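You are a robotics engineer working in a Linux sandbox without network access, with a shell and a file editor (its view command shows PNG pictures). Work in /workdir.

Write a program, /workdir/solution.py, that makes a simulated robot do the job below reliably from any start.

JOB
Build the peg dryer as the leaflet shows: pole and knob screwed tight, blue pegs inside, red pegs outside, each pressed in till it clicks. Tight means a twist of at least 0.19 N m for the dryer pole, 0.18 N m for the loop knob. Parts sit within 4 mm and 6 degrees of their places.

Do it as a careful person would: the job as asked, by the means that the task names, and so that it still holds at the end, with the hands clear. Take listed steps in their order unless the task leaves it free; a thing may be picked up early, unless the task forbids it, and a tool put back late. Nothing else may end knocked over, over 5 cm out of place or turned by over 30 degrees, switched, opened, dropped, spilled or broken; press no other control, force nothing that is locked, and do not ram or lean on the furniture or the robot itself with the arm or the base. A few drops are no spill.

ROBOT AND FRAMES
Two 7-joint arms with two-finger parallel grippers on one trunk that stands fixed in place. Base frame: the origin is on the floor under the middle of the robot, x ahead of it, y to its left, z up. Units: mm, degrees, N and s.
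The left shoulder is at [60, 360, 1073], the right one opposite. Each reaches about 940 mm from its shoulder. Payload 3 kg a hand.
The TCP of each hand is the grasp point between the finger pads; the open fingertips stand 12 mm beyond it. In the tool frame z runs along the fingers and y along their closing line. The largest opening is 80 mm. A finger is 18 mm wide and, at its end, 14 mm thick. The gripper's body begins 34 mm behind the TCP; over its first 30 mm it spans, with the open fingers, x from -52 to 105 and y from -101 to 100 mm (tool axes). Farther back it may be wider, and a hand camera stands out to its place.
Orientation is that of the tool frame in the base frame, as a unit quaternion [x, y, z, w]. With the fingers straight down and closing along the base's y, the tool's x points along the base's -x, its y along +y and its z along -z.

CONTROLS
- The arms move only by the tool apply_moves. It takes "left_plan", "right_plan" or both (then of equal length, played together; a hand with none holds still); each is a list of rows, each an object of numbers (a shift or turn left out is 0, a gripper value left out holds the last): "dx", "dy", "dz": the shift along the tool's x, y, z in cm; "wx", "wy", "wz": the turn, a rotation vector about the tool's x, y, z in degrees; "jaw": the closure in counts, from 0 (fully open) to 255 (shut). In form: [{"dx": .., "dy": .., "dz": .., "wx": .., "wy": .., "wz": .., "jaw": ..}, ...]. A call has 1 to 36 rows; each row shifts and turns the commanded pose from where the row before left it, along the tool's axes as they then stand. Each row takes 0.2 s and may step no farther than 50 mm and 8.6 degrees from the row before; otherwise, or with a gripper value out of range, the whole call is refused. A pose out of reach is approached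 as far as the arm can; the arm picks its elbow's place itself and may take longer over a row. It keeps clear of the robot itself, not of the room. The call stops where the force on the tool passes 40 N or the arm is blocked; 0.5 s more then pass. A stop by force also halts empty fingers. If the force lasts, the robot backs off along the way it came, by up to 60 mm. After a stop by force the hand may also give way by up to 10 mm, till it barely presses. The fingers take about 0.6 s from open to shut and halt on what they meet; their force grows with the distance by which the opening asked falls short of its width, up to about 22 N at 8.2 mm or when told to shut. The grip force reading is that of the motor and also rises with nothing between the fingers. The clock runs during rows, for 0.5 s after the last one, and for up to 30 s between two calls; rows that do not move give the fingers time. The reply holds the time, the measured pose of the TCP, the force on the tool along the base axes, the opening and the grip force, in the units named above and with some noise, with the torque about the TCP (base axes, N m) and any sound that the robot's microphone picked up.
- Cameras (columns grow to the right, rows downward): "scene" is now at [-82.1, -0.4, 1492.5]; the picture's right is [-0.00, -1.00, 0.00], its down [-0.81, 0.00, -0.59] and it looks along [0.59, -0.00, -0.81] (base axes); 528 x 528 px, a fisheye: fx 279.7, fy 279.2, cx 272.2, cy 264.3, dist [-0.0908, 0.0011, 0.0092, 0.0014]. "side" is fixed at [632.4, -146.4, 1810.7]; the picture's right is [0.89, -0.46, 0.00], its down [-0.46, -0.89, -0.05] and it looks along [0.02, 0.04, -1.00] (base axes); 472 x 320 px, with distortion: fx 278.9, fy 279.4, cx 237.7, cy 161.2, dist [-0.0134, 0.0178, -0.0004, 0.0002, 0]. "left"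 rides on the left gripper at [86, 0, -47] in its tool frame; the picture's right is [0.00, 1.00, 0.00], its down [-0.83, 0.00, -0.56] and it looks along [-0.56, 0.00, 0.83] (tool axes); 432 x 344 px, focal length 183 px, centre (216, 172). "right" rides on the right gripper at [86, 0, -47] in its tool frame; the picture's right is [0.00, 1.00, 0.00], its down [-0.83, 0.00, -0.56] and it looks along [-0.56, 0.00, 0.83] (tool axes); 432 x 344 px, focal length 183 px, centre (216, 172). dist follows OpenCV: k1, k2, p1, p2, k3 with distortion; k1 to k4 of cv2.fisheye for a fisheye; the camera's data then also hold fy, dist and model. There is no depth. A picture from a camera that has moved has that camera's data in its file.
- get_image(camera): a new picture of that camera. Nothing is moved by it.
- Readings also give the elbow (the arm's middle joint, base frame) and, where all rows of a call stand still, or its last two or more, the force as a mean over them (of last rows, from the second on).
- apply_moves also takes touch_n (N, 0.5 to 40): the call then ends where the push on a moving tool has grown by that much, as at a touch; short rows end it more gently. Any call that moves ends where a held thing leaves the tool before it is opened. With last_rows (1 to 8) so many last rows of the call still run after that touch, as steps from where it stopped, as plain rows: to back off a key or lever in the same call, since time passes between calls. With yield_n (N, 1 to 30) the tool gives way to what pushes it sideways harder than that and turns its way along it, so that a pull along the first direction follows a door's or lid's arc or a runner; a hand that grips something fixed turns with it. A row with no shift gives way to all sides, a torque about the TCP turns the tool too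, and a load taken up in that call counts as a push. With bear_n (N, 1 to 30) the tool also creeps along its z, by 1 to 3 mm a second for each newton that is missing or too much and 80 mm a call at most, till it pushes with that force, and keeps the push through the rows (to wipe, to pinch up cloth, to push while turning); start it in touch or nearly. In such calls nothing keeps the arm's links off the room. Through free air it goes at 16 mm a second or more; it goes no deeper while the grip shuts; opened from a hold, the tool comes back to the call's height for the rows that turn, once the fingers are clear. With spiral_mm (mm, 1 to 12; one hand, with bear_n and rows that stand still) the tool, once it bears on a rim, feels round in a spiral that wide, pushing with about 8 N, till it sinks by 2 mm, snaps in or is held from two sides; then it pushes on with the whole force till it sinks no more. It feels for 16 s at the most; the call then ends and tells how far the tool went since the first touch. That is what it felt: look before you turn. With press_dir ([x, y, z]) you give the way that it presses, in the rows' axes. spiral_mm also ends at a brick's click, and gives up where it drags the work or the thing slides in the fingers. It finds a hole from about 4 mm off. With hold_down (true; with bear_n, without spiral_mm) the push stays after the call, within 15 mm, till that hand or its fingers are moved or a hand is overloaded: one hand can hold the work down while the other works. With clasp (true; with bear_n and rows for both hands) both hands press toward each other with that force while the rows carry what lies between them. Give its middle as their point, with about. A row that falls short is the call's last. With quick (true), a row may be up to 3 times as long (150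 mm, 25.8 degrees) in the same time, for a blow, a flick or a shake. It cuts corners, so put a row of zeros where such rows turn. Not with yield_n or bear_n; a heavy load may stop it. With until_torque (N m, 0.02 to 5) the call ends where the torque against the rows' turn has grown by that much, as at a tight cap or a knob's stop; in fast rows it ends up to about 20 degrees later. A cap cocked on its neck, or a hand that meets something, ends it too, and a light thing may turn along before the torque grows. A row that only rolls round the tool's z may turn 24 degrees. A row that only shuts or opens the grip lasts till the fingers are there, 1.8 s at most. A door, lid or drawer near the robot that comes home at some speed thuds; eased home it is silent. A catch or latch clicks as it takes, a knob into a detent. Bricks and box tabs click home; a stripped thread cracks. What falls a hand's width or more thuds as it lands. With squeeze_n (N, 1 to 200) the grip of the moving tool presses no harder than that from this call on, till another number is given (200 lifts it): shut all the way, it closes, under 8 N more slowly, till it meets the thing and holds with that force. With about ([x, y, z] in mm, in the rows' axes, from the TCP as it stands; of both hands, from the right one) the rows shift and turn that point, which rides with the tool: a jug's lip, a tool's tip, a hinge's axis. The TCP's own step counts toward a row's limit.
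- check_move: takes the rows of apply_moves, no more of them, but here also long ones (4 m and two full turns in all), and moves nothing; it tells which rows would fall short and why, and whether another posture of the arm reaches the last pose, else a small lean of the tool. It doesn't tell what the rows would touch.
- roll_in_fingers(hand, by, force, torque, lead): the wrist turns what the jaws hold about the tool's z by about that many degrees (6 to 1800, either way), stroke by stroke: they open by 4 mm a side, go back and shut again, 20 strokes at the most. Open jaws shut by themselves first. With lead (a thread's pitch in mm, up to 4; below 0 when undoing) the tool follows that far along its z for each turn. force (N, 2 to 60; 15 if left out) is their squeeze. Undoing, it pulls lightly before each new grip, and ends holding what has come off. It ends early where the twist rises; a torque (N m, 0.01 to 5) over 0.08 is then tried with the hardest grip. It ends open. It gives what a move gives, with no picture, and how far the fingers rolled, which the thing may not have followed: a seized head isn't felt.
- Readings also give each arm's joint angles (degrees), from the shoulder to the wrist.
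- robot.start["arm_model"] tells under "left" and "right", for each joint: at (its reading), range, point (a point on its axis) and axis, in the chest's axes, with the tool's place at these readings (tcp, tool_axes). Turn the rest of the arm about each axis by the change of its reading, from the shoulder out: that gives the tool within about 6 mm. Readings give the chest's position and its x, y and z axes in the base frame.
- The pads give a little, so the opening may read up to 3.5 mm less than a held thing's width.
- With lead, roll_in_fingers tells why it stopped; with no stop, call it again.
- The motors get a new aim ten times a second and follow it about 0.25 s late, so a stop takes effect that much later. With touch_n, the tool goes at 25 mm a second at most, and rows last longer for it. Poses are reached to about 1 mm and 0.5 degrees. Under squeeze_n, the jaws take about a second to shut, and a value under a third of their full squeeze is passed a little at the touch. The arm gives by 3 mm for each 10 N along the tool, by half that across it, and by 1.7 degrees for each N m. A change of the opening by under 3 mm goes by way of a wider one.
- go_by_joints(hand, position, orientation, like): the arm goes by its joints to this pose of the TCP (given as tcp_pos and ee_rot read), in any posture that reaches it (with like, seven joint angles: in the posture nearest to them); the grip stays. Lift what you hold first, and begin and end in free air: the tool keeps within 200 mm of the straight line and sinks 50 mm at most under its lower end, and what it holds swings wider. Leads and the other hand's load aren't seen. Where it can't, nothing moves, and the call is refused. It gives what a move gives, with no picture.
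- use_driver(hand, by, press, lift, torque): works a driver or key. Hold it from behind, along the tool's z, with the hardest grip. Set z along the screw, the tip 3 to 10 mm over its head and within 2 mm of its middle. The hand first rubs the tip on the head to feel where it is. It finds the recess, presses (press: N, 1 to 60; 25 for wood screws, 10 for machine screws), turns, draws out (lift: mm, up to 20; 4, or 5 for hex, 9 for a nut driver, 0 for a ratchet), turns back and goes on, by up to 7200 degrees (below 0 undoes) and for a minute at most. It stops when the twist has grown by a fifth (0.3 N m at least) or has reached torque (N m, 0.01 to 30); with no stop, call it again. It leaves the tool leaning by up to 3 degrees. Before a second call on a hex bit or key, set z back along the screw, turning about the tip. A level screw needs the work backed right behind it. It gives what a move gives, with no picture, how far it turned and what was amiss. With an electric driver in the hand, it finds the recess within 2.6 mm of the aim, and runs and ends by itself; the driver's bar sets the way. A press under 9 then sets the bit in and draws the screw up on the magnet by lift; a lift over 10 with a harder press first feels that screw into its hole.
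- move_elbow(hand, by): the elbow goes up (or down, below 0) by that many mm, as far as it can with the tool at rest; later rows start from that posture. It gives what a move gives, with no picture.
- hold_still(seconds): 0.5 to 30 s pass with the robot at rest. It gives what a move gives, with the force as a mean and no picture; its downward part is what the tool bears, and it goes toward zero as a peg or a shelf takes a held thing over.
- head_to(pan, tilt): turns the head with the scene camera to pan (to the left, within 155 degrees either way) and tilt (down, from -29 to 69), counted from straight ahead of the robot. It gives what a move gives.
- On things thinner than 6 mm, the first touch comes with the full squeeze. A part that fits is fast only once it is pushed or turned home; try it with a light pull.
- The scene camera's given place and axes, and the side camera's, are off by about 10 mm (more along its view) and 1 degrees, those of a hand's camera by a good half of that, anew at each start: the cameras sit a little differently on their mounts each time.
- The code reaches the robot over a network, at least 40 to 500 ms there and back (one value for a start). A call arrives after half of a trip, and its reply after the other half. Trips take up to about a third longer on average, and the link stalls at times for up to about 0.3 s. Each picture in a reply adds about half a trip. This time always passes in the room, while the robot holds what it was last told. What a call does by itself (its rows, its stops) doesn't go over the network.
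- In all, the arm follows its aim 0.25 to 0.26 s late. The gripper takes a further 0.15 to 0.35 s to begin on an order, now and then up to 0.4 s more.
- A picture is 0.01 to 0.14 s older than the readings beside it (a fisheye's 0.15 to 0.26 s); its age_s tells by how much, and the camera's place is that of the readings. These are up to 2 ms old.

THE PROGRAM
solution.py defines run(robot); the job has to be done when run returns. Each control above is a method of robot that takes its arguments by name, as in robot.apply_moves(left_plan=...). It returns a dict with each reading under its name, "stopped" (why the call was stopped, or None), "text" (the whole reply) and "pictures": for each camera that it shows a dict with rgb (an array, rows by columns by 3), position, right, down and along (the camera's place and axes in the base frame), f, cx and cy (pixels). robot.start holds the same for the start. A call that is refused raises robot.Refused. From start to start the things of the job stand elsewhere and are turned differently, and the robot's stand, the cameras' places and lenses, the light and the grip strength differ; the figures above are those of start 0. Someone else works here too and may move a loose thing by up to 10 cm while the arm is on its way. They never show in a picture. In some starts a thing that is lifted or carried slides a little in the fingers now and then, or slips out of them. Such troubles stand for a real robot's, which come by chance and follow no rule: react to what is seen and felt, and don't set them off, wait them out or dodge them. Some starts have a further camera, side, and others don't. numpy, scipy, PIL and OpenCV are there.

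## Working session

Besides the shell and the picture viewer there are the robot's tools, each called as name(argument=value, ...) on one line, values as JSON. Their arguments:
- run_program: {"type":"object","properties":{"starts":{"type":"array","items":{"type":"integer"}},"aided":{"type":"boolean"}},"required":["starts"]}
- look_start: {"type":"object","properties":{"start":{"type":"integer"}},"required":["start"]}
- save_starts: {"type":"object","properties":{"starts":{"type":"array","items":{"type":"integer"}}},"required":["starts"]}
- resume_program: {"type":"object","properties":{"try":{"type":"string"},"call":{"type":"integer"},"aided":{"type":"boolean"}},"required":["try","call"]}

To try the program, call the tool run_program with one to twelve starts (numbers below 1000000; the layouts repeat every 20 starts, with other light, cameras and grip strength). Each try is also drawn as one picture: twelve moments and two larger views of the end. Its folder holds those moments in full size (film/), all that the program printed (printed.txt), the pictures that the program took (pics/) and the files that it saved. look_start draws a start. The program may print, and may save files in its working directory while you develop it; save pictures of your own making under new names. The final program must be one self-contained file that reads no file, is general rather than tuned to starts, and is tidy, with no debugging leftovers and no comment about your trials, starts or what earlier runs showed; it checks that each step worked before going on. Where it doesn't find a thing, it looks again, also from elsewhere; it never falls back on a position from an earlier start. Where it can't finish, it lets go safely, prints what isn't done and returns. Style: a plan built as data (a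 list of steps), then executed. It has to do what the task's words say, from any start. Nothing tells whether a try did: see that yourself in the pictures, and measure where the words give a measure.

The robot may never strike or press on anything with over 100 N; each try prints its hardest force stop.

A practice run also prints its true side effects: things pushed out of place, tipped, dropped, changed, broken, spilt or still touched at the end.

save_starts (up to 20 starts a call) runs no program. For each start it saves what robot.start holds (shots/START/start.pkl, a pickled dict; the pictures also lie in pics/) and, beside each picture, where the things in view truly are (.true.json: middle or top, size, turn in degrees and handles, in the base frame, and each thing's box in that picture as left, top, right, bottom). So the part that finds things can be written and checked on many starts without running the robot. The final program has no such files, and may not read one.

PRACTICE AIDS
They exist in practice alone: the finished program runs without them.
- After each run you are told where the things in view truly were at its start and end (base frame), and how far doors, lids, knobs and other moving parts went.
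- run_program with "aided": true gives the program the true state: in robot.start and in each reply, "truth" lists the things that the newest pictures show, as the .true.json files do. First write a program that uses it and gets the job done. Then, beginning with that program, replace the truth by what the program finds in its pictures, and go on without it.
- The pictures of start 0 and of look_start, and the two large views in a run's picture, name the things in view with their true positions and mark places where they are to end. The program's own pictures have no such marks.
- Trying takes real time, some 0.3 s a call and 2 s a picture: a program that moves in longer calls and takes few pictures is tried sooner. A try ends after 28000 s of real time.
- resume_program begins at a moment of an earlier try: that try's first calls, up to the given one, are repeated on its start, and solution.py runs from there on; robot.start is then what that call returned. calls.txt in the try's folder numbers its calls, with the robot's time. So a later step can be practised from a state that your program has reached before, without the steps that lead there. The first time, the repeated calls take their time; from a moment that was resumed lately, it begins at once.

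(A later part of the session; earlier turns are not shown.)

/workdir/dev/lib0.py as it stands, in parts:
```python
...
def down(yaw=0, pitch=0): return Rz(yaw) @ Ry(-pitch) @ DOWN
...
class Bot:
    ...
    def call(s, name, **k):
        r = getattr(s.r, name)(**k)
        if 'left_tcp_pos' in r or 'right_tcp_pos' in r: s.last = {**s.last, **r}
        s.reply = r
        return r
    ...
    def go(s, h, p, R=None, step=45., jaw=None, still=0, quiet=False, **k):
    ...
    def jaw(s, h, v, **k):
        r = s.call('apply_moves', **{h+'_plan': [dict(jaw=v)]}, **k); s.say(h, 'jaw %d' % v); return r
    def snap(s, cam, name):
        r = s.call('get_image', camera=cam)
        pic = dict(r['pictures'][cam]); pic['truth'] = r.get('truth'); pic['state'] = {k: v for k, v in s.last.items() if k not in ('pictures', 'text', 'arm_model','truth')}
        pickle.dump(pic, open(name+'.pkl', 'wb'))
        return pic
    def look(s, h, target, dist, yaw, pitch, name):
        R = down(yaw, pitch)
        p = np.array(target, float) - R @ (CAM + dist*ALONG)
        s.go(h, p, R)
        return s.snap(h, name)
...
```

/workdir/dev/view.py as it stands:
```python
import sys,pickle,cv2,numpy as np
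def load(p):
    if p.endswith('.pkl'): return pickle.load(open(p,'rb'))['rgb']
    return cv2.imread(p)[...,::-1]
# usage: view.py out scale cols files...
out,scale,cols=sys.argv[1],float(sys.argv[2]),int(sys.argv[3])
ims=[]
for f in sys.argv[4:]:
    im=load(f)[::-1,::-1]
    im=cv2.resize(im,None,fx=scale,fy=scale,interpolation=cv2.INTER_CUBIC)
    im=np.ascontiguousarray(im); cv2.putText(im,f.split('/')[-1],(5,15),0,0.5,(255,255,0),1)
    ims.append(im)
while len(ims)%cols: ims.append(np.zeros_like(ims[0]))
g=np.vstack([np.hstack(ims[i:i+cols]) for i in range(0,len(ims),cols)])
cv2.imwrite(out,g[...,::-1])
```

```bash
cd /workdir; cat runs/005_start4/printed.txt | cut -c1-220
```

```text
go [ 550  350 1050] | t 3.0 left [549.4, 349.7, 1049.7] rv [-0.2  0.  -0.1] F [0.1, -1.2, 0.4] T [0.07, -0.01, -0.02] w 80.0 g 0.0 stop None
go [ 650 -200  950] | t 4.4 right [648.9, -198.7, 951.5] rv [-0.2  0.  -0.1] F [-0.6, -0.7, 0.0] T [0.01, -0.04, -0.02] w 0.1 g 27.2 stop None
fine [ 660. -120.  775.] (1) | t 6.4 right [659.8, -126.3, 788.1] rv [-0.5  0.  -0.2] F [-1.7, -0.8, 1.3] T [-0.15, -0.02, -0.05] w 0.1 g 0.5 stop stopped in row 5 (right hand): the force on the tool passed its limit at 
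rel [0, 0, -30] | t 7.5 right [660.0, -125.8, 787.9] rv [-0.5  0.  -0.2] F [-0.6, 0.4, 0.5] T [0.0, 0.01, 0.0] w 0.1 g 0.1 stop stopped in row 2 (right hand): the force on the tool changed by as much as was asked; the co
     >> stops so far: 1, the hardest at 40 N
     >> stopped in row 2 (right hand): the force on the tool changed by as much as was asked; the commanded pose now lies on the row's line, as far along as the tool got
mat | t 8.6 right [660.1, -125.9, 788.0] rv [-0.5  0.  -0.2] F [0.2, -0.5, -0.2] T [-0.02, -0.01, -0.02] w 0.1 g 0.2 stop None
rel [0, 0, 50] | t 9.6 right [659.1, -126.3, 837.5] rv [-0.5  0.  -0.2] F [1.0, -0.1, -0.1] T [0.03, -0.03, 0.02] w 0.1 g 0.1 stop None
     >> stops so far: 1, the hardest at 40 N
fine [730. -50. 790.] (4) | t 13.3 right [729.9, -49.4, 790.0] rv [0.1 0.2 0. ] F [0.3, -0.9, 0.4] T [0.0, 0.03, -0.03] w 0.1 g 0.0 stop None
rel [0, 0, -30] | t 15.9 right [730.4, -49.8, 775.4] rv [0.1 0.2 0. ] F [1.0, -0.2, 1.4] T [-0.01, 0.01, 0.02] w 0.1 g 0.1 stop stopped in row 10 (right hand): the force on the tool changed by as much as was asked; the c
     >> stops so far: 1, the hardest at 40 N
     >> stopped in row 10 (right hand): the force on the tool changed by as much as was asked; the commanded pose now lies on the row's line, as far along as the tool got
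foot top | t 17.0 right [730.4, -49.8, 775.4] rv [0.1 0.2 0. ] F [-0.6, 0.4, 1.0] T [0.0, -0.04, -0.02] w 0.1 g 0.0 stop None
rel [0, 0, 40] | t 17.9 right [730.1, -49.5, 815.9] rv [0.1 0.1 0. ] F [0.6, 0.2, 0.2] T [0.0, 0.01, 0.0] w 0.1 g 0.1 stop None
     >> stops so far: 1, the hardest at 40 N
fine [760. -20. 810.] (4) | t 21.4 right [760.5, -20.5, 809.9] rv [0.1 0.2 0.1] F [-0.8, 0.0, -0.3] T [0.01, 0.0, -0.04] w 0.1 g 0.0 stop None
rel [0, 0, -30] | t 23.7 right [759.6, -19.7, 797.4] rv [0.1 0.2 0. ] F [0.2, 0.6, 0.5] T [0.01, 0.0, 0.0] w 0.1 g 0.1 stop stopped in row 8 (right hand): the force on the tool changed by as much as was asked; the comman
     >> stops so far: 1, the hardest at 40 N
     >> stopped in row 8 (right hand): the force on the tool changed by as much as was asked; the commanded pose now lies on the row's line, as far along as the tool got
stud top | t 24.8 right [759.7, -19.7, 797.4] rv [0.1 0.2 0. ] F [0.3, -0.2, -0.5] T [-0.03, -0.03, 0.02] w 0.1 g 0.0 stop None
rel [0, 0, 20] | t 25.8 right [759.9, -20.6, 817.1] rv [0.2 0.  0. ] F [0.8, 0.8, 1.0] T [0.0, -0.02, -0.02] w 0.1 g 0.0 stop None
     >> stops so far: 1, the hardest at 40 N
jaw 217 | t 26.8 right [759.8, -20.2, 817.4] rv [0.2 0.  0.1] F [-0.7, 0.3, 0.1] T [0.01, -0.03, 0.02] w 11.9 g 0.0 stop None
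fine [760. -20. 800.] (4) | t 30.1 right [759.9, -20.3, 800.4] rv [0.2 0.  0. ] F [-0.5, 0.3, 0.4] T [0.0, 0.01, -0.03] w 11.9 g 0.0 stop None
rel [0, 0, -30] | t 32.9 right [759.9, -19.8, 783.3] rv [0.1 0.  0. ] F [-0.4, -0.1, 0.3] T [-0.01, 0.0, -0.04] w 11.9 g 0.4 stop stopped in row 11 (right hand): the force on the tool changed by as much as was asked; the
     >> stops so far: 1, the hardest at 40 N
     >> stopped in row 11 (right hand): the force on the tool changed by as much as was asked; the commanded pose now lies on the row's line, as far along as the tool got
boss top | t 34.0 right [760.0, -19.8, 783.3] rv [0.1 0.  0. ] F [0.0, -0.1, -0.5] T [-0.01, 0.0, 0.02] w 11.9 g 0.0 stop None
rel [0, 0, 3] | t 34.9 right [760.0, -19.8, 786.4] rv [0.1 0.  0. ] F [0.0, 0.0, -0.1] T [-0.01, 0.0, -0.04] w 11.9 g 0.1 stop None
     >> stops so far: 1, the hardest at 40 N
jaw 255 | t 36.1 right [760.0, -19.9, 786.4] rv [0.1 0.  0. ] F [-0.5, -0.6, -0.4] T [0.05, -0.08, 0.02] w 9.5 g 35.3 stop None
jaw 112 | t 37.5 right [760.0, -19.9, 786.4] rv [0.1 0.  0. ] F [0.6, -0.5, 1.0] T [-0.01, 0.05, 0.0] w 44.3 g 0.1 stop None
rel [0, 0, -20] | t 39.7 right [759.9, -19.9, 775.5] rv [0.1 0.  0. ] F [0.3, 0.1, 0.5] T [-0.02, 0.01, 0.01] w 44.3 g 0.0 stop stopped in row 8 (right hand): the force on the tool changed by as much as was asked; the co
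     >> stops so far: 1, the hardest at 40 N
     >> stopped in row 8 (right hand): the force on the tool changed by as much as was asked; the commanded pose now lies on the row's line, as far along as the tool got
rel [0, 0, 2] | t 40.5 right [759.3, -20.0, 777.3] rv [0.1 0.  0. ] F [0.5, 0.4, 1.2] T [0.02, 0.01, -0.01] w 44.3 g 0.0 stop None
     >> stops so far: 1, the hardest at 40 N
jaw 255 | t 42.2 right [759.3, -19.9, 777.3] rv [0.1 0.  0. ] F [0.9, 0.6, 0.4] T [-0.04, -0.01, 0.12] w 27.7 g 34.9 stop None
     >> stops so far: 1, the hardest at 40 N
rel [0, 0, 2] | t 43.2 right [759.3, -19.9, 777.3] rv [0.1 0.1 0. ] F [-1.8, -0.4, -3.0] T [0.0, -0.02, 0.01] w 27.7 g 35.2 stop None
     >> stops so far: 1, the hardest at 40 N
lift | t 44.4 right [759.3, -19.9, 777.3] rv [0.1 0.1 0. ] F [-2.8, -0.3, -4.8] T [0.02, -0.04, -0.06] w 27.7 g 35.1 stop None
rel [0, 0, 2] | t 45.2 right [758.9, -20.3, 777.3] rv [0.1 0.2 0. ] F [-1.8, 0.7, -10.5] T [0.1, 0.01, 0.07] w 27.7 g 35.0 stop None
     >> stops so far: 1, the hardest at 40 N
lift | t 46.3 right [759.2, -20.1, 777.4] rv [0.1 0.1 0. ] F [1.2, 0.2, -10.3] T [0.02, -0.01, -0.01] w 27.7 g 35.0 stop None
rel [0, 0, 2] | t 47.1 right [759.6, -20.4, 779.7] rv [0.1 0.1 0. ] F [0.2, 0.5, -11.3] T [0.0, 0.02, 0.01] w 27.7 g 35.1 stop None
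     >> stops so far: 1, the hardest at 40 N
lift | t 48.2 right [759.7, -20.4, 779.6] rv [0.1 0.1 0. ] F [0.4, 0.1, -11.6] T [0.0, 0.0, 0.02] w 27.7 g 34.9 stop None
rel [0, 0, 2] | t 49.1 right [759.5, -19.3, 781.1] rv [0.1 0.1 0.1] F [0.3, -0.1, -10.4] T [-0.01, 0.01, 0.03] w 27.7 g 34.0 stop None
     >> stops so far: 1, the hardest at 40 N
lift | t 50.2 right [759.5, -19.4, 781.1] rv [0.1 0.1 0. ] F [-0.5, 0.1, -10.5] T [0.01, 0.04, 0.01] w 27.7 g 34.7 stop None
rel [0, 0, 2] | t 51.0 right [760.1, -19.9, 783.2] rv [0.1 0.1 0. ] F [-0.6, -0.3, -12.1] T [0.01, 0.0, -0.01] w 27.7 g 34.6 stop None
     >> stops so far: 1, the hardest at 40 N
lift | t 52.1 right [760.1, -19.7, 783.7] rv [0.1 0.1 0. ] F [0.0, 0.6, -11.1] T [0.03, 0.03, -0.05] w 27.7 g 34.9 stop None
     TRUTH weighted foot [761.0, -20.0, 773.0] yaw -90.0 tilt 0 [755.0, 791.0] {}
rel [0, 0, -9] | t 53.1 right [759.7, -20.0, 777.2] rv [0.1 0.  0. ] F [-0.8, 0.0, -11.2] T [-0.02, 0.01, -0.03] w 27.7 g 34.8 stop None
     >> stops so far: 1, the hardest at 40 N
rel [-25, 0, 0] | t 54.7 right [734.8, -19.8, 778.2] rv [0.1 0.  0.1] F [-0.1, 0.3, -10.3] T [-0.01, 0.03, 0.02] w 27.7 g 35.2 stop None
     >> stops so far: 1, the hardest at 40 N
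     TRUTH weighted foot [735.0, -20.0, 768.0] yaw -90.0 tilt 0 [750.0, 786.0] {}
rel [-25, 0, 0] | t 56.5 right [709.8, -19.1, 778.1] rv [0.1 0.1 0.1] F [0.1, 0.3, -10.1] T [0.01, 0.0, -0.01] w 27.7 g 35.4 stop None
     >> stops so far: 1, the hardest at 40 N
     TRUTH weighted foot [711.0, -19.0, 768.0] yaw -90.0 tilt 0 [750.0, 786.0] {}
rel [-25, 0, 0] | t 58.3 right [685.1, -19.7, 777.9] rv [0.1 0.  0.1] F [0.9, 0.1, -9.9] T [-0.01, 0.02, 0.01] w 27.7 g 34.5 stop None
     >> stops so far: 1, the hardest at 40 N
     TRUTH weighted foot [686.0, -20.0, 767.0] yaw -90.0 tilt 0 [749.0, 785.0] {}
rel [-25, 0, 0] | t 60.1 right [659.8, -19.8, 778.2] rv [0.1 0.  0.1] F [0.0, -0.2, -10.6] T [0.01, 0.04, -0.02] w 27.7 g 35.2 stop None
     >> stops so far: 1, the hardest at 40 N
     TRUTH weighted foot [661.0, -20.0, 768.0] yaw -90.0 tilt 0 [750.0, 786.0] {}
jaw 0 | t 61.9 right [659.7, -20.3, 778.1] rv [ 0.2 -0.1  0. ] F [-0.4, 0.0, 0.4] T [-0.01, -0.01, -0.04] w 79.9 g 0.1 stop None
rel [0, 0, 100] | t 63.2 right [659.2, -19.1, 877.5] rv [ 0.2 -0.1  0.1] F [-0.1, 0.0, -0.8] T [0.0, 0.01, -0.03] w 79.9 g 0.0 stop None
     >> stops so far: 1, the hardest at 40 N
     TRUTH weighted foot [661.0, -20.0, 767.0] yaw -90.0 tilt 0 [749.0, 785.0] {}
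```

```bash
cd /workdir; python3 - <<'E'
import pickle,cv2,numpy as np
for s in range(20):
    st=pickle.load(open(f'shots/{s}/start.pkl','rb'))
    o=[]
    for c in ['left','right']:
        im=st['pictures'][c]['rgb'].astype(float); g=im.mean(2)
        gx=np.hypot(cv2.Sobel(g,-1,1,0),cv2.Sobel(g,-1,0,1))
        o.append((round(np.percentile(gx,99.8)/np.percentile(g,95),2), round(np.median(np.abs(cv2.Laplacian(g,-1))),2), np.round(np.percentile(im.reshape(-1,3),97,axis=0)).tolist()))
    print(s,o)
E
cat > dev/e4.py <<'E'
def run(robot):
    b = Bot(robot); tr = robot.start['truth']
    b.call('head_to', pan=0, tilt=40)
    H = [630,145,771]
    b.go('left', [600, 200, 1000], down())
    b.go('right', [550, -350, 1050], down())
    for i,(yaw,pit,d) in enumerate([(0,0,150),(0,-28,140),(-60,-10,150),(-120,0,150),(60,-5,150),(0,20,170)]):
        b.look('left', H, d, yaw, pit, 'hub%d'%i)
    for i,(yaw,pit,d) in enumerate([(0,20,140),(0,-20,130),(-80,15,140)]):
        b.look('left', [630,240,758], d, yaw, pit, 'disc%d'%i)
    for i,(yaw,pit,d) in enumerate([(-90,25,125),(-45,-20,140),(0,25,125),(0,0,140)]):
        b.look('left', [630,330,770], d, yaw, pit, 'knob%d'%i)
    b.go('left', [680, 300, 900], down())
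    for i,(yaw,pit,d) in enumerate([(0,25,120),(0,-15,150),(-85,25,130),(-90,-10,150),(60,10,160)]):
        b.look('left', [717,260+(40 if i==2 else 0),775], d, yaw, pit, 'arm%d'%i)
    b.go('left', [680, 150, 950], down(-30))
    for i,(yaw,pit,d) in enumerate([(-30,25,150),(-30,10,210)]):
        b.look('left', [760,-20,765], d, yaw, pit, 'lfoot%d'%i)
    b.go('left', [600, 250, 1000], down())
    P=[645,-285,823]
    for i,(yaw,pit,d) in enumerate([(0,0,160),(0,-28,150),(60,-10,160),(120,0,160),(-60,-5,160),(0,25,150)]):
        b.look('right', P, d, yaw, pit, 'peg%d'%i)
    b.go('right', [600, -285, 950], down(0,40))
    b.go('right', [540, -285, 830], down(0,52)); b.snap('right','pegside')
    b.go('right', [600, -220, 950], down(0,0))
    for i,(yaw,pit,d) in enumerate([(0,0,190),(0,25,190)]):
        b.look('right', [820,-225,760], d, yaw, pit, 'dish%d'%i)
    b.go('right', [700, -100, 950], down(0,0))
    for i,(yaw,pit,d) in enumerate([(30,20,160),(30,0,190)]):
        b.look('right', [760,-20,765], d, yaw, pit, 'rfoot%d'%i)
    b.go('right', [700, -200, 1050], down(0,20))
    b.go('right', [700, -395, 1050], down(0,20))
    for i,(z,yaw,pit,d) in enumerate([(920,0,50,140),(930,0,20,130),(860,0,35,210),(920,-40,30,140)]):
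        b.look('right', [830,-395,z], d, yaw, pit, 'pole%d'%i)
    b.go('right', [650, -395, 1050], down(0,0))
    b.go('left', [600, 150, 1000], down(0))
    b.look('right', [600,150,1030], 260, 90, 55, 'grip0')
    b.go('left', [600, 150, 1000], down(90))
    b.snap('right','grip1')
    b.jaw('left',255); b.snap('right','grip2'); b.snap('left','lclosed')
    b.jaw('right',255); b.snap('right','rclosed')
E
cat dev/lib0.py dev/e4.py > solution.py
```

```text
0 [(np.float64(2.97), np.float64(3.33), [221.0, 223.0, 212.0]), (np.float64(1.81), np.float64(2.33), [171.0, 174.0, 166.0])]
1 [(np.float64(1.77), np.float64(2.33), [185.0, 202.0, 201.0]), (np.float64(2.46), np.float64(2.67), [193.0, 198.0, 188.0])]
2 [(np.float64(2.15), np.float64(2.67), [165.0, 174.0, 170.0]), (np.float64(2.77), np.float64(3.33), [206.0, 200.0, 184.0])]
3 [(np.float64(2.27), np.float64(2.67), [219.0, 209.0, 192.0]), (np.float64(2.62), np.float64(3.0), [186.0, 180.0, 165.0])]
4 [(np.float64(3.31), np.float64(3.33), [181.0, 184.0, 175.0]), (np.float64(1.78), np.float64(2.33), [171.0, 183.0, 178.0])]
5 [(np.float64(2.24), np.float64(2.67), [181.0, 181.0, 170.0]), (np.float64(2.68), np.float64(2.67), [189.0, 194.0, 187.0])]
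6 [(np.float64(2.47), np.float64(3.0), [206.0, 214.0, 206.0]), (np.float64(3.1), np.float64(4.0), [231.0, 234.0, 223.0])]
7 [(np.float64(1.83), np.float64(2.33), [196.0, 200.0, 199.0]), (np.float64(2.97), np.float64(3.0), [203.0, 205.0, 198.0])]
8 [(np.float64(3.39), np.float64(3.67), [200.0, 196.0, 182.0]), (np.float64(2.86), np.float64(3.33), [215.0, 207.0, 194.0])]
9 [(np.float64(2.73), np.float64(3.0), [206.0, 209.0, 195.0]), (np.float64(2.46), np.float64(3.0), [199.0, 195.0, 180.0])]
10 [(np.float64(3.27), np.float64(3.67), [241.0, 244.0, 236.0]), (np.float64(3.15), np.float64(3.33), [214.0, 211.0, 197.0])]
11 [(np.float64(3.29), np.float64(3.0), [175.0, 171.0, 154.0]), (np.float64(2.43), np.float64(2.67), [186.0, 187.0, 171.0])]
12 [(np.float64(2.09), np.float64(3.0), [207.0, 211.0, 206.0]), (np.float64(2.76), np.float64(3.33), [215.0, 221.0, 211.0])]
13 [(np.float64(2.89), np.float64(3.0), [212.0, 203.0, 183.0]), (np.float64(1.88), np.float64(2.67), [213.0, 204.0, 181.0])]
14 [(np.float64(2.86), np.float64(3.0), [203.0, 201.0, 186.0]), (np.float64(3.2), np.float64(3.0), [180.0, 180.0, 168.0])]
15 [(np.float64(2.5), np.float64(3.0), [218.0, 217.0, 211.0]), (np.float64(2.42), np.float64(3.0), [229.0, 228.0, 224.0])]
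16 [(np.float64(1.71), np.float64(2.33), [166.0, 158.0, 136.0]), (np.float64(3.28), np.float64(3.33), [180.0, 182.0, 166.0])]
17 [(np.float64(2.97), np.float64(3.0), [213.0, 209.0, 205.0]), (np.float64(2.25), np.float64(2.67), [189.0, 191.0, 187.0])]
18 [(np.float64(1.86), np.float64(2.67), [214.0, 215.0, 187.0]), (np.float64(2.26), np.float64(3.33), [254.0, 252.0, 237.0])]
19 [(np.float64(3.37), np.float64(3.0), [157.0, 158.0, 147.0]), (np.float64(2.82), np.float64(3.0), [181.0, 189.0, 185.0])]
```

run_program(starts=[6])

```text
start 6: the program crashed; ended at 0 s after 0 calls; force stops 0; side effects: none; picture: runs/006_start6/film.png
truly, at the start (base frame, mm): weighted foot middle [760.0, -20.0, 767.0], turned -90.0 degrees; drip dish middle [820.0, -245.0, 758.0], turned -90.0 degrees; square hub middle [630.0, 145.0, 760.0], turned -90.0 degrees; lock disc middle [630.0, 240.0, 753.0], turned -90.0 degrees; dryer arm middle [717.0, 260.0, 766.0], turned -90.0 degrees; dryer arm middle [769.0, 260.0, 766.0], turned -90.0 degrees; dryer arm middle [821.0, 260.0, 766.0], turned -90.0 degrees; dryer arm middle [873.0, 260.0, 766.0], turned -90.0 degrees; dryer pole middle [830.0, -395.0, 855.0], turned -90.0 degrees; loop knob middle [630.0, 330.0, 770.0], turned -90.0 degrees; fork peg middle [622.0, -352.0, 790.0], turned -90.0 degrees; fork peg middle [667.0, -352.0, 790.0], turned -90.0 degrees; fork peg middle [622.0, -262.0, 790.0], turned -90.0 degrees; fork peg middle [667.0, -217.0, 790.0], turned -90.0 degrees; fork peg middle [622.0, -307.0, 790.0], turned -90.0 degrees; fork peg middle [667.0, -307.0, 790.0], turned -90.0 degrees
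truly, at the end (base frame, mm): weighted foot middle [760.0, -20.0, 767.0], turned -90.0 degrees; drip dish middle [820.0, -245.0, 758.0], turned -90.0 degrees; square hub middle [630.0, 145.0, 760.0], turned -90.0 degrees; lock disc middle [630.0, 240.0, 753.0], turned -90.0 degrees; dryer arm middle [717.0, 260.0, 766.0], turned -90.0 degrees; dryer arm middle [769.0, 260.0, 766.0], turned -90.0 degrees; dryer arm middle [821.0, 260.0, 766.0], turned -90.0 degrees; dryer arm middle [873.0, 260.0, 766.0], turned -90.0 degrees; dryer pole middle [830.0, -395.0, 855.0], turned -90.0 degrees; loop knob middle [630.0, 330.0, 770.0], turned -90.0 degrees; fork peg middle [622.0, -352.0, 790.0], turned -90.0 degrees; fork peg middle [667.0, -352.0, 790.0], turned -90.0 degrees; fork peg middle [622.0, -262.0, 790.0], turned -90.0 degrees; fork peg middle [667.0, -217.0, 790.0], turned -90.0 degrees; fork peg middle [622.0, -307.0, 790.0], turned -90.0 degrees; fork peg middle [667.0, -307.0, 790.0], turned -90.0 degrees
Traceback (most recent call last):
  File "solution.py", line 78, in run
    b = Bot(robot); tr = robot.start['truth']
                         ~~~~~~~~~~~^^^^^^^^^
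KeyError: 'truth'
```

run_program(starts=[6], aided=true)

```text
start 6: the program ran to its end; ended at 99 s after 92 calls; force stops 0; side effects: none; picture: runs/007_start6/film.png
truly, at the start (base frame, mm): weighted foot middle [760.0, -20.0, 767.0], turned -90.0 degrees; drip dish middle [820.0, -245.0, 758.0], turned -90.0 degrees; square hub middle [630.0, 145.0, 760.0], turned -90.0 degrees; lock disc middle [630.0, 240.0, 753.0], turned -90.0 degrees; dryer arm middle [717.0, 260.0, 766.0], turned -90.0 degrees; dryer arm middle [769.0, 260.0, 766.0], turned -90.0 degrees; dryer arm middle [821.0, 260.0, 766.0], turned -90.0 degrees; dryer arm middle [873.0, 260.0, 766.0], turned -90.0 degrees; dryer pole middle [830.0, -395.0, 855.0], turned -90.0 degrees; loop knob middle [630.0, 330.0, 770.0], turned -90.0 degrees; fork peg middle [622.0, -352.0, 790.0], turned -90.0 degrees; fork peg middle [667.0, -352.0, 790.0], turned -90.0 degrees; fork peg middle [622.0, -262.0, 790.0], turned -90.0 degrees; fork peg middle [667.0, -217.0, 790.0], turned -90.0 degrees; fork peg middle [622.0, -307.0, 790.0], turned -90.0 degrees; fork peg middle [667.0, -307.0, 790.0], turned -90.0 degrees
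truly, at the end (base frame, mm): weighted foot middle [760.0, -20.0, 767.0], turned -90.0 degrees; drip dish middle [820.0, -245.0, 758.0], turned -90.0 degrees; square hub middle [630.0, 145.0, 760.0], turned -90.0 degrees; lock disc middle [630.0, 240.0, 753.0], turned -90.0 degrees; dryer arm middle [717.0, 260.0, 766.0], turned -90.0 degrees; dryer arm middle [769.0, 260.0, 766.0], turned -90.0 degrees; dryer arm middle [821.0, 260.0, 766.0], turned -90.0 degrees; dryer arm middle [873.0, 260.0, 766.0], turned -90.0 degrees; dryer pole middle [830.0, -395.0, 855.0], turned -90.0 degrees; loop knob middle [630.0, 330.0, 770.0], turned -90.0 degrees; fork peg middle [622.0, -352.0, 790.0], turned -90.0 degrees; fork peg middle [667.0, -352.0, 790.0], turned -90.0 degrees; fork peg middle [622.0, -262.0, 790.0], turned -90.0 degrees; fork peg middle [667.0, -217.0, 790.0], turned -90.0 degrees; fork peg middle [622.0, -307.0, 790.0], turned -90.0 degrees; fork peg middle [667.0, -307.0, 790.0], turned -90.0 degrees
2 -225.   870.1] | t 74.1 right [642.8, -282.8, 908.6] rv [   2.6    3.8 -100.9] F [0.0, -0.3, -0.2] T [-0.02, -0.01, -0.03] w 79.9 g 0.0 stop None
go [ 754.6 -225.   851. ] | t 75.2 right [642.8, -282.9, 908.6] rv [   2.6    3.7 -100.9] F [1.0, 0.4, -0.9] T [-0.01, -0.01, 0.0] w 79.9 g 0.0 stop None
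go [ 700 -100  950] | t 76.2 right [642.8, -282.9, 908.6] rv [   2.6    3.7 -100.9] F [0.0, -1.1, 0.3] T [-0.02, -0.04, 0.01] w 79.9 g 0.0 stop None
go [731.5 -36.4 843.8] | t 77.0 right [642.8, -282.9, 908.6] rv [   2.6    3.7 -100.9] F [0.6, -0.2, -0.5] T [0.01, 0.01, 0.03] w 79.9 g 0.2 stop None
go [742.  -30.4 875.1] | t 78.1 right [642.8, -282.9, 908.6] rv [   2.6    3.7 -100.9] F [0.6, -0.9, 0.4] T [0.01, 0.02, -0.03] w 79.9 g 0.1 stop None
go [ 700 -200 1050] | t 79.1 right [642.8, -282.9, 908.6] rv [   2.6    3.7 -100.9] F [-0.8, 0.4, -0.5] T [-0.02, -0.02, 0.02] w 79.9 g 0.0 stop None
go [ 700 -395 1050] | t 79.9 right [642.8, -282.7, 909.5] rv [   2.2    3.1 -100.9] F [-0.4, -1.0, -0.2] T [0.01, -0.02, 0.01] w 79.9 g 0.1 stop None
go [ 782.  -395.   969.8] | t 80.8 right [642.8, -282.7, 909.5] rv [   2.2    3.3 -100.9] F [0.5, 0.7, -0.2] T [-0.02, 0.0, 0.04] w 79.9 g 0.1 stop None
go [ 821.4 -395.   991.3] | t 81.8 right [642.7, -282.7, 909.5] rv [   2.7    2.9 -100.9] F [-0.1, -0.3, 0.1] T [0.0, -0.01, 0.0] w 79.9 g 0.1 stop None
go [ 731.1 -395.   945.4] | t 82.8 right [642.7, -282.7, 909.5] rv [   2.6    2.9 -100.9] F [0.3, 0.2, 0.0] T [0.04, -0.01, 0.0] w 79.9 g 0.1 stop None
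go [ 808.5 -377.   983.2] | t 83.9 right [642.7, -282.7, 909.5] rv [   2.6    2.9 -100.9] F [0.3, 0.2, 0.1] T [0.02, 0.03, 0.0] w 79.9 g 0.0 stop None
go [ 650 -395 1050] | t 84.9 right [641.8, -281.5, 910.3] rv [   2.7    2.9 -100.9] F [1.0, 0.2, -0.3] T [-0.04, -0.04, 0.02] w 79.9 g 0.0 stop None
go [ 600  150 1000] | t 86.1 left [600.5, 149.8, 999.7] rv [0.2 0.  0.1] F [-0.3, 0.5, -0.3] T [-0.03, 0.05, 0.03] w 80.0 g 0.0 stop None
go [ 600.   -22.2 1077.1] | t 91.2 right [598.5, -22.7, 1077.2] rv [ 42.9 -42.4  82.1] F [-0.2, 0.0, 0.6] T [0.01, -0.02, 0.0] w 79.9 g 0.1 stop None
go [ 600  150 1000] | t 94.6 left [601.3, 149.6, 1000.2] rv [-0.1  0.1 90. ] F [-0.6, 0.6, 0.5] T [-0.01, 0.01, -0.01] w 80.0 g 0.0 stop None
jaw 255 | t 96.4 left [601.4, 149.6, 1000.2] rv [ 0.   0.  89.9] F [0.5, 0.5, 0.1] T [-0.03, 0.0, 0.01] w 0.1 g 18.8 stop None
jaw 255 | t 98.4 right [598.9, -22.8, 1077.0] rv [ 42.9 -42.5  82.4] F [-1.4, 0.2, -0.6] T [0.01, 0.02, 0.0] w 0.1 g 19.1 stop None
```

```bash
cd /workdir; R=runs/007_start6; grep -v "stop None" $R/printed.txt | cut -c1-200;  python3 dev/view.py pics/a.png 2.2 2 $R/{grip0,grip1,grip2,rclosed}.pkl; python3 dev/view.py pics/b.png 1.1 4 $R/{hub0,hub1,hub2,hub5,knob0,knob2,arm0,arm2,peg0,pegside,dish0,dish1,pole0,pole1,pole2,rfoot0}.pkl
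```

```text
(no output)
```

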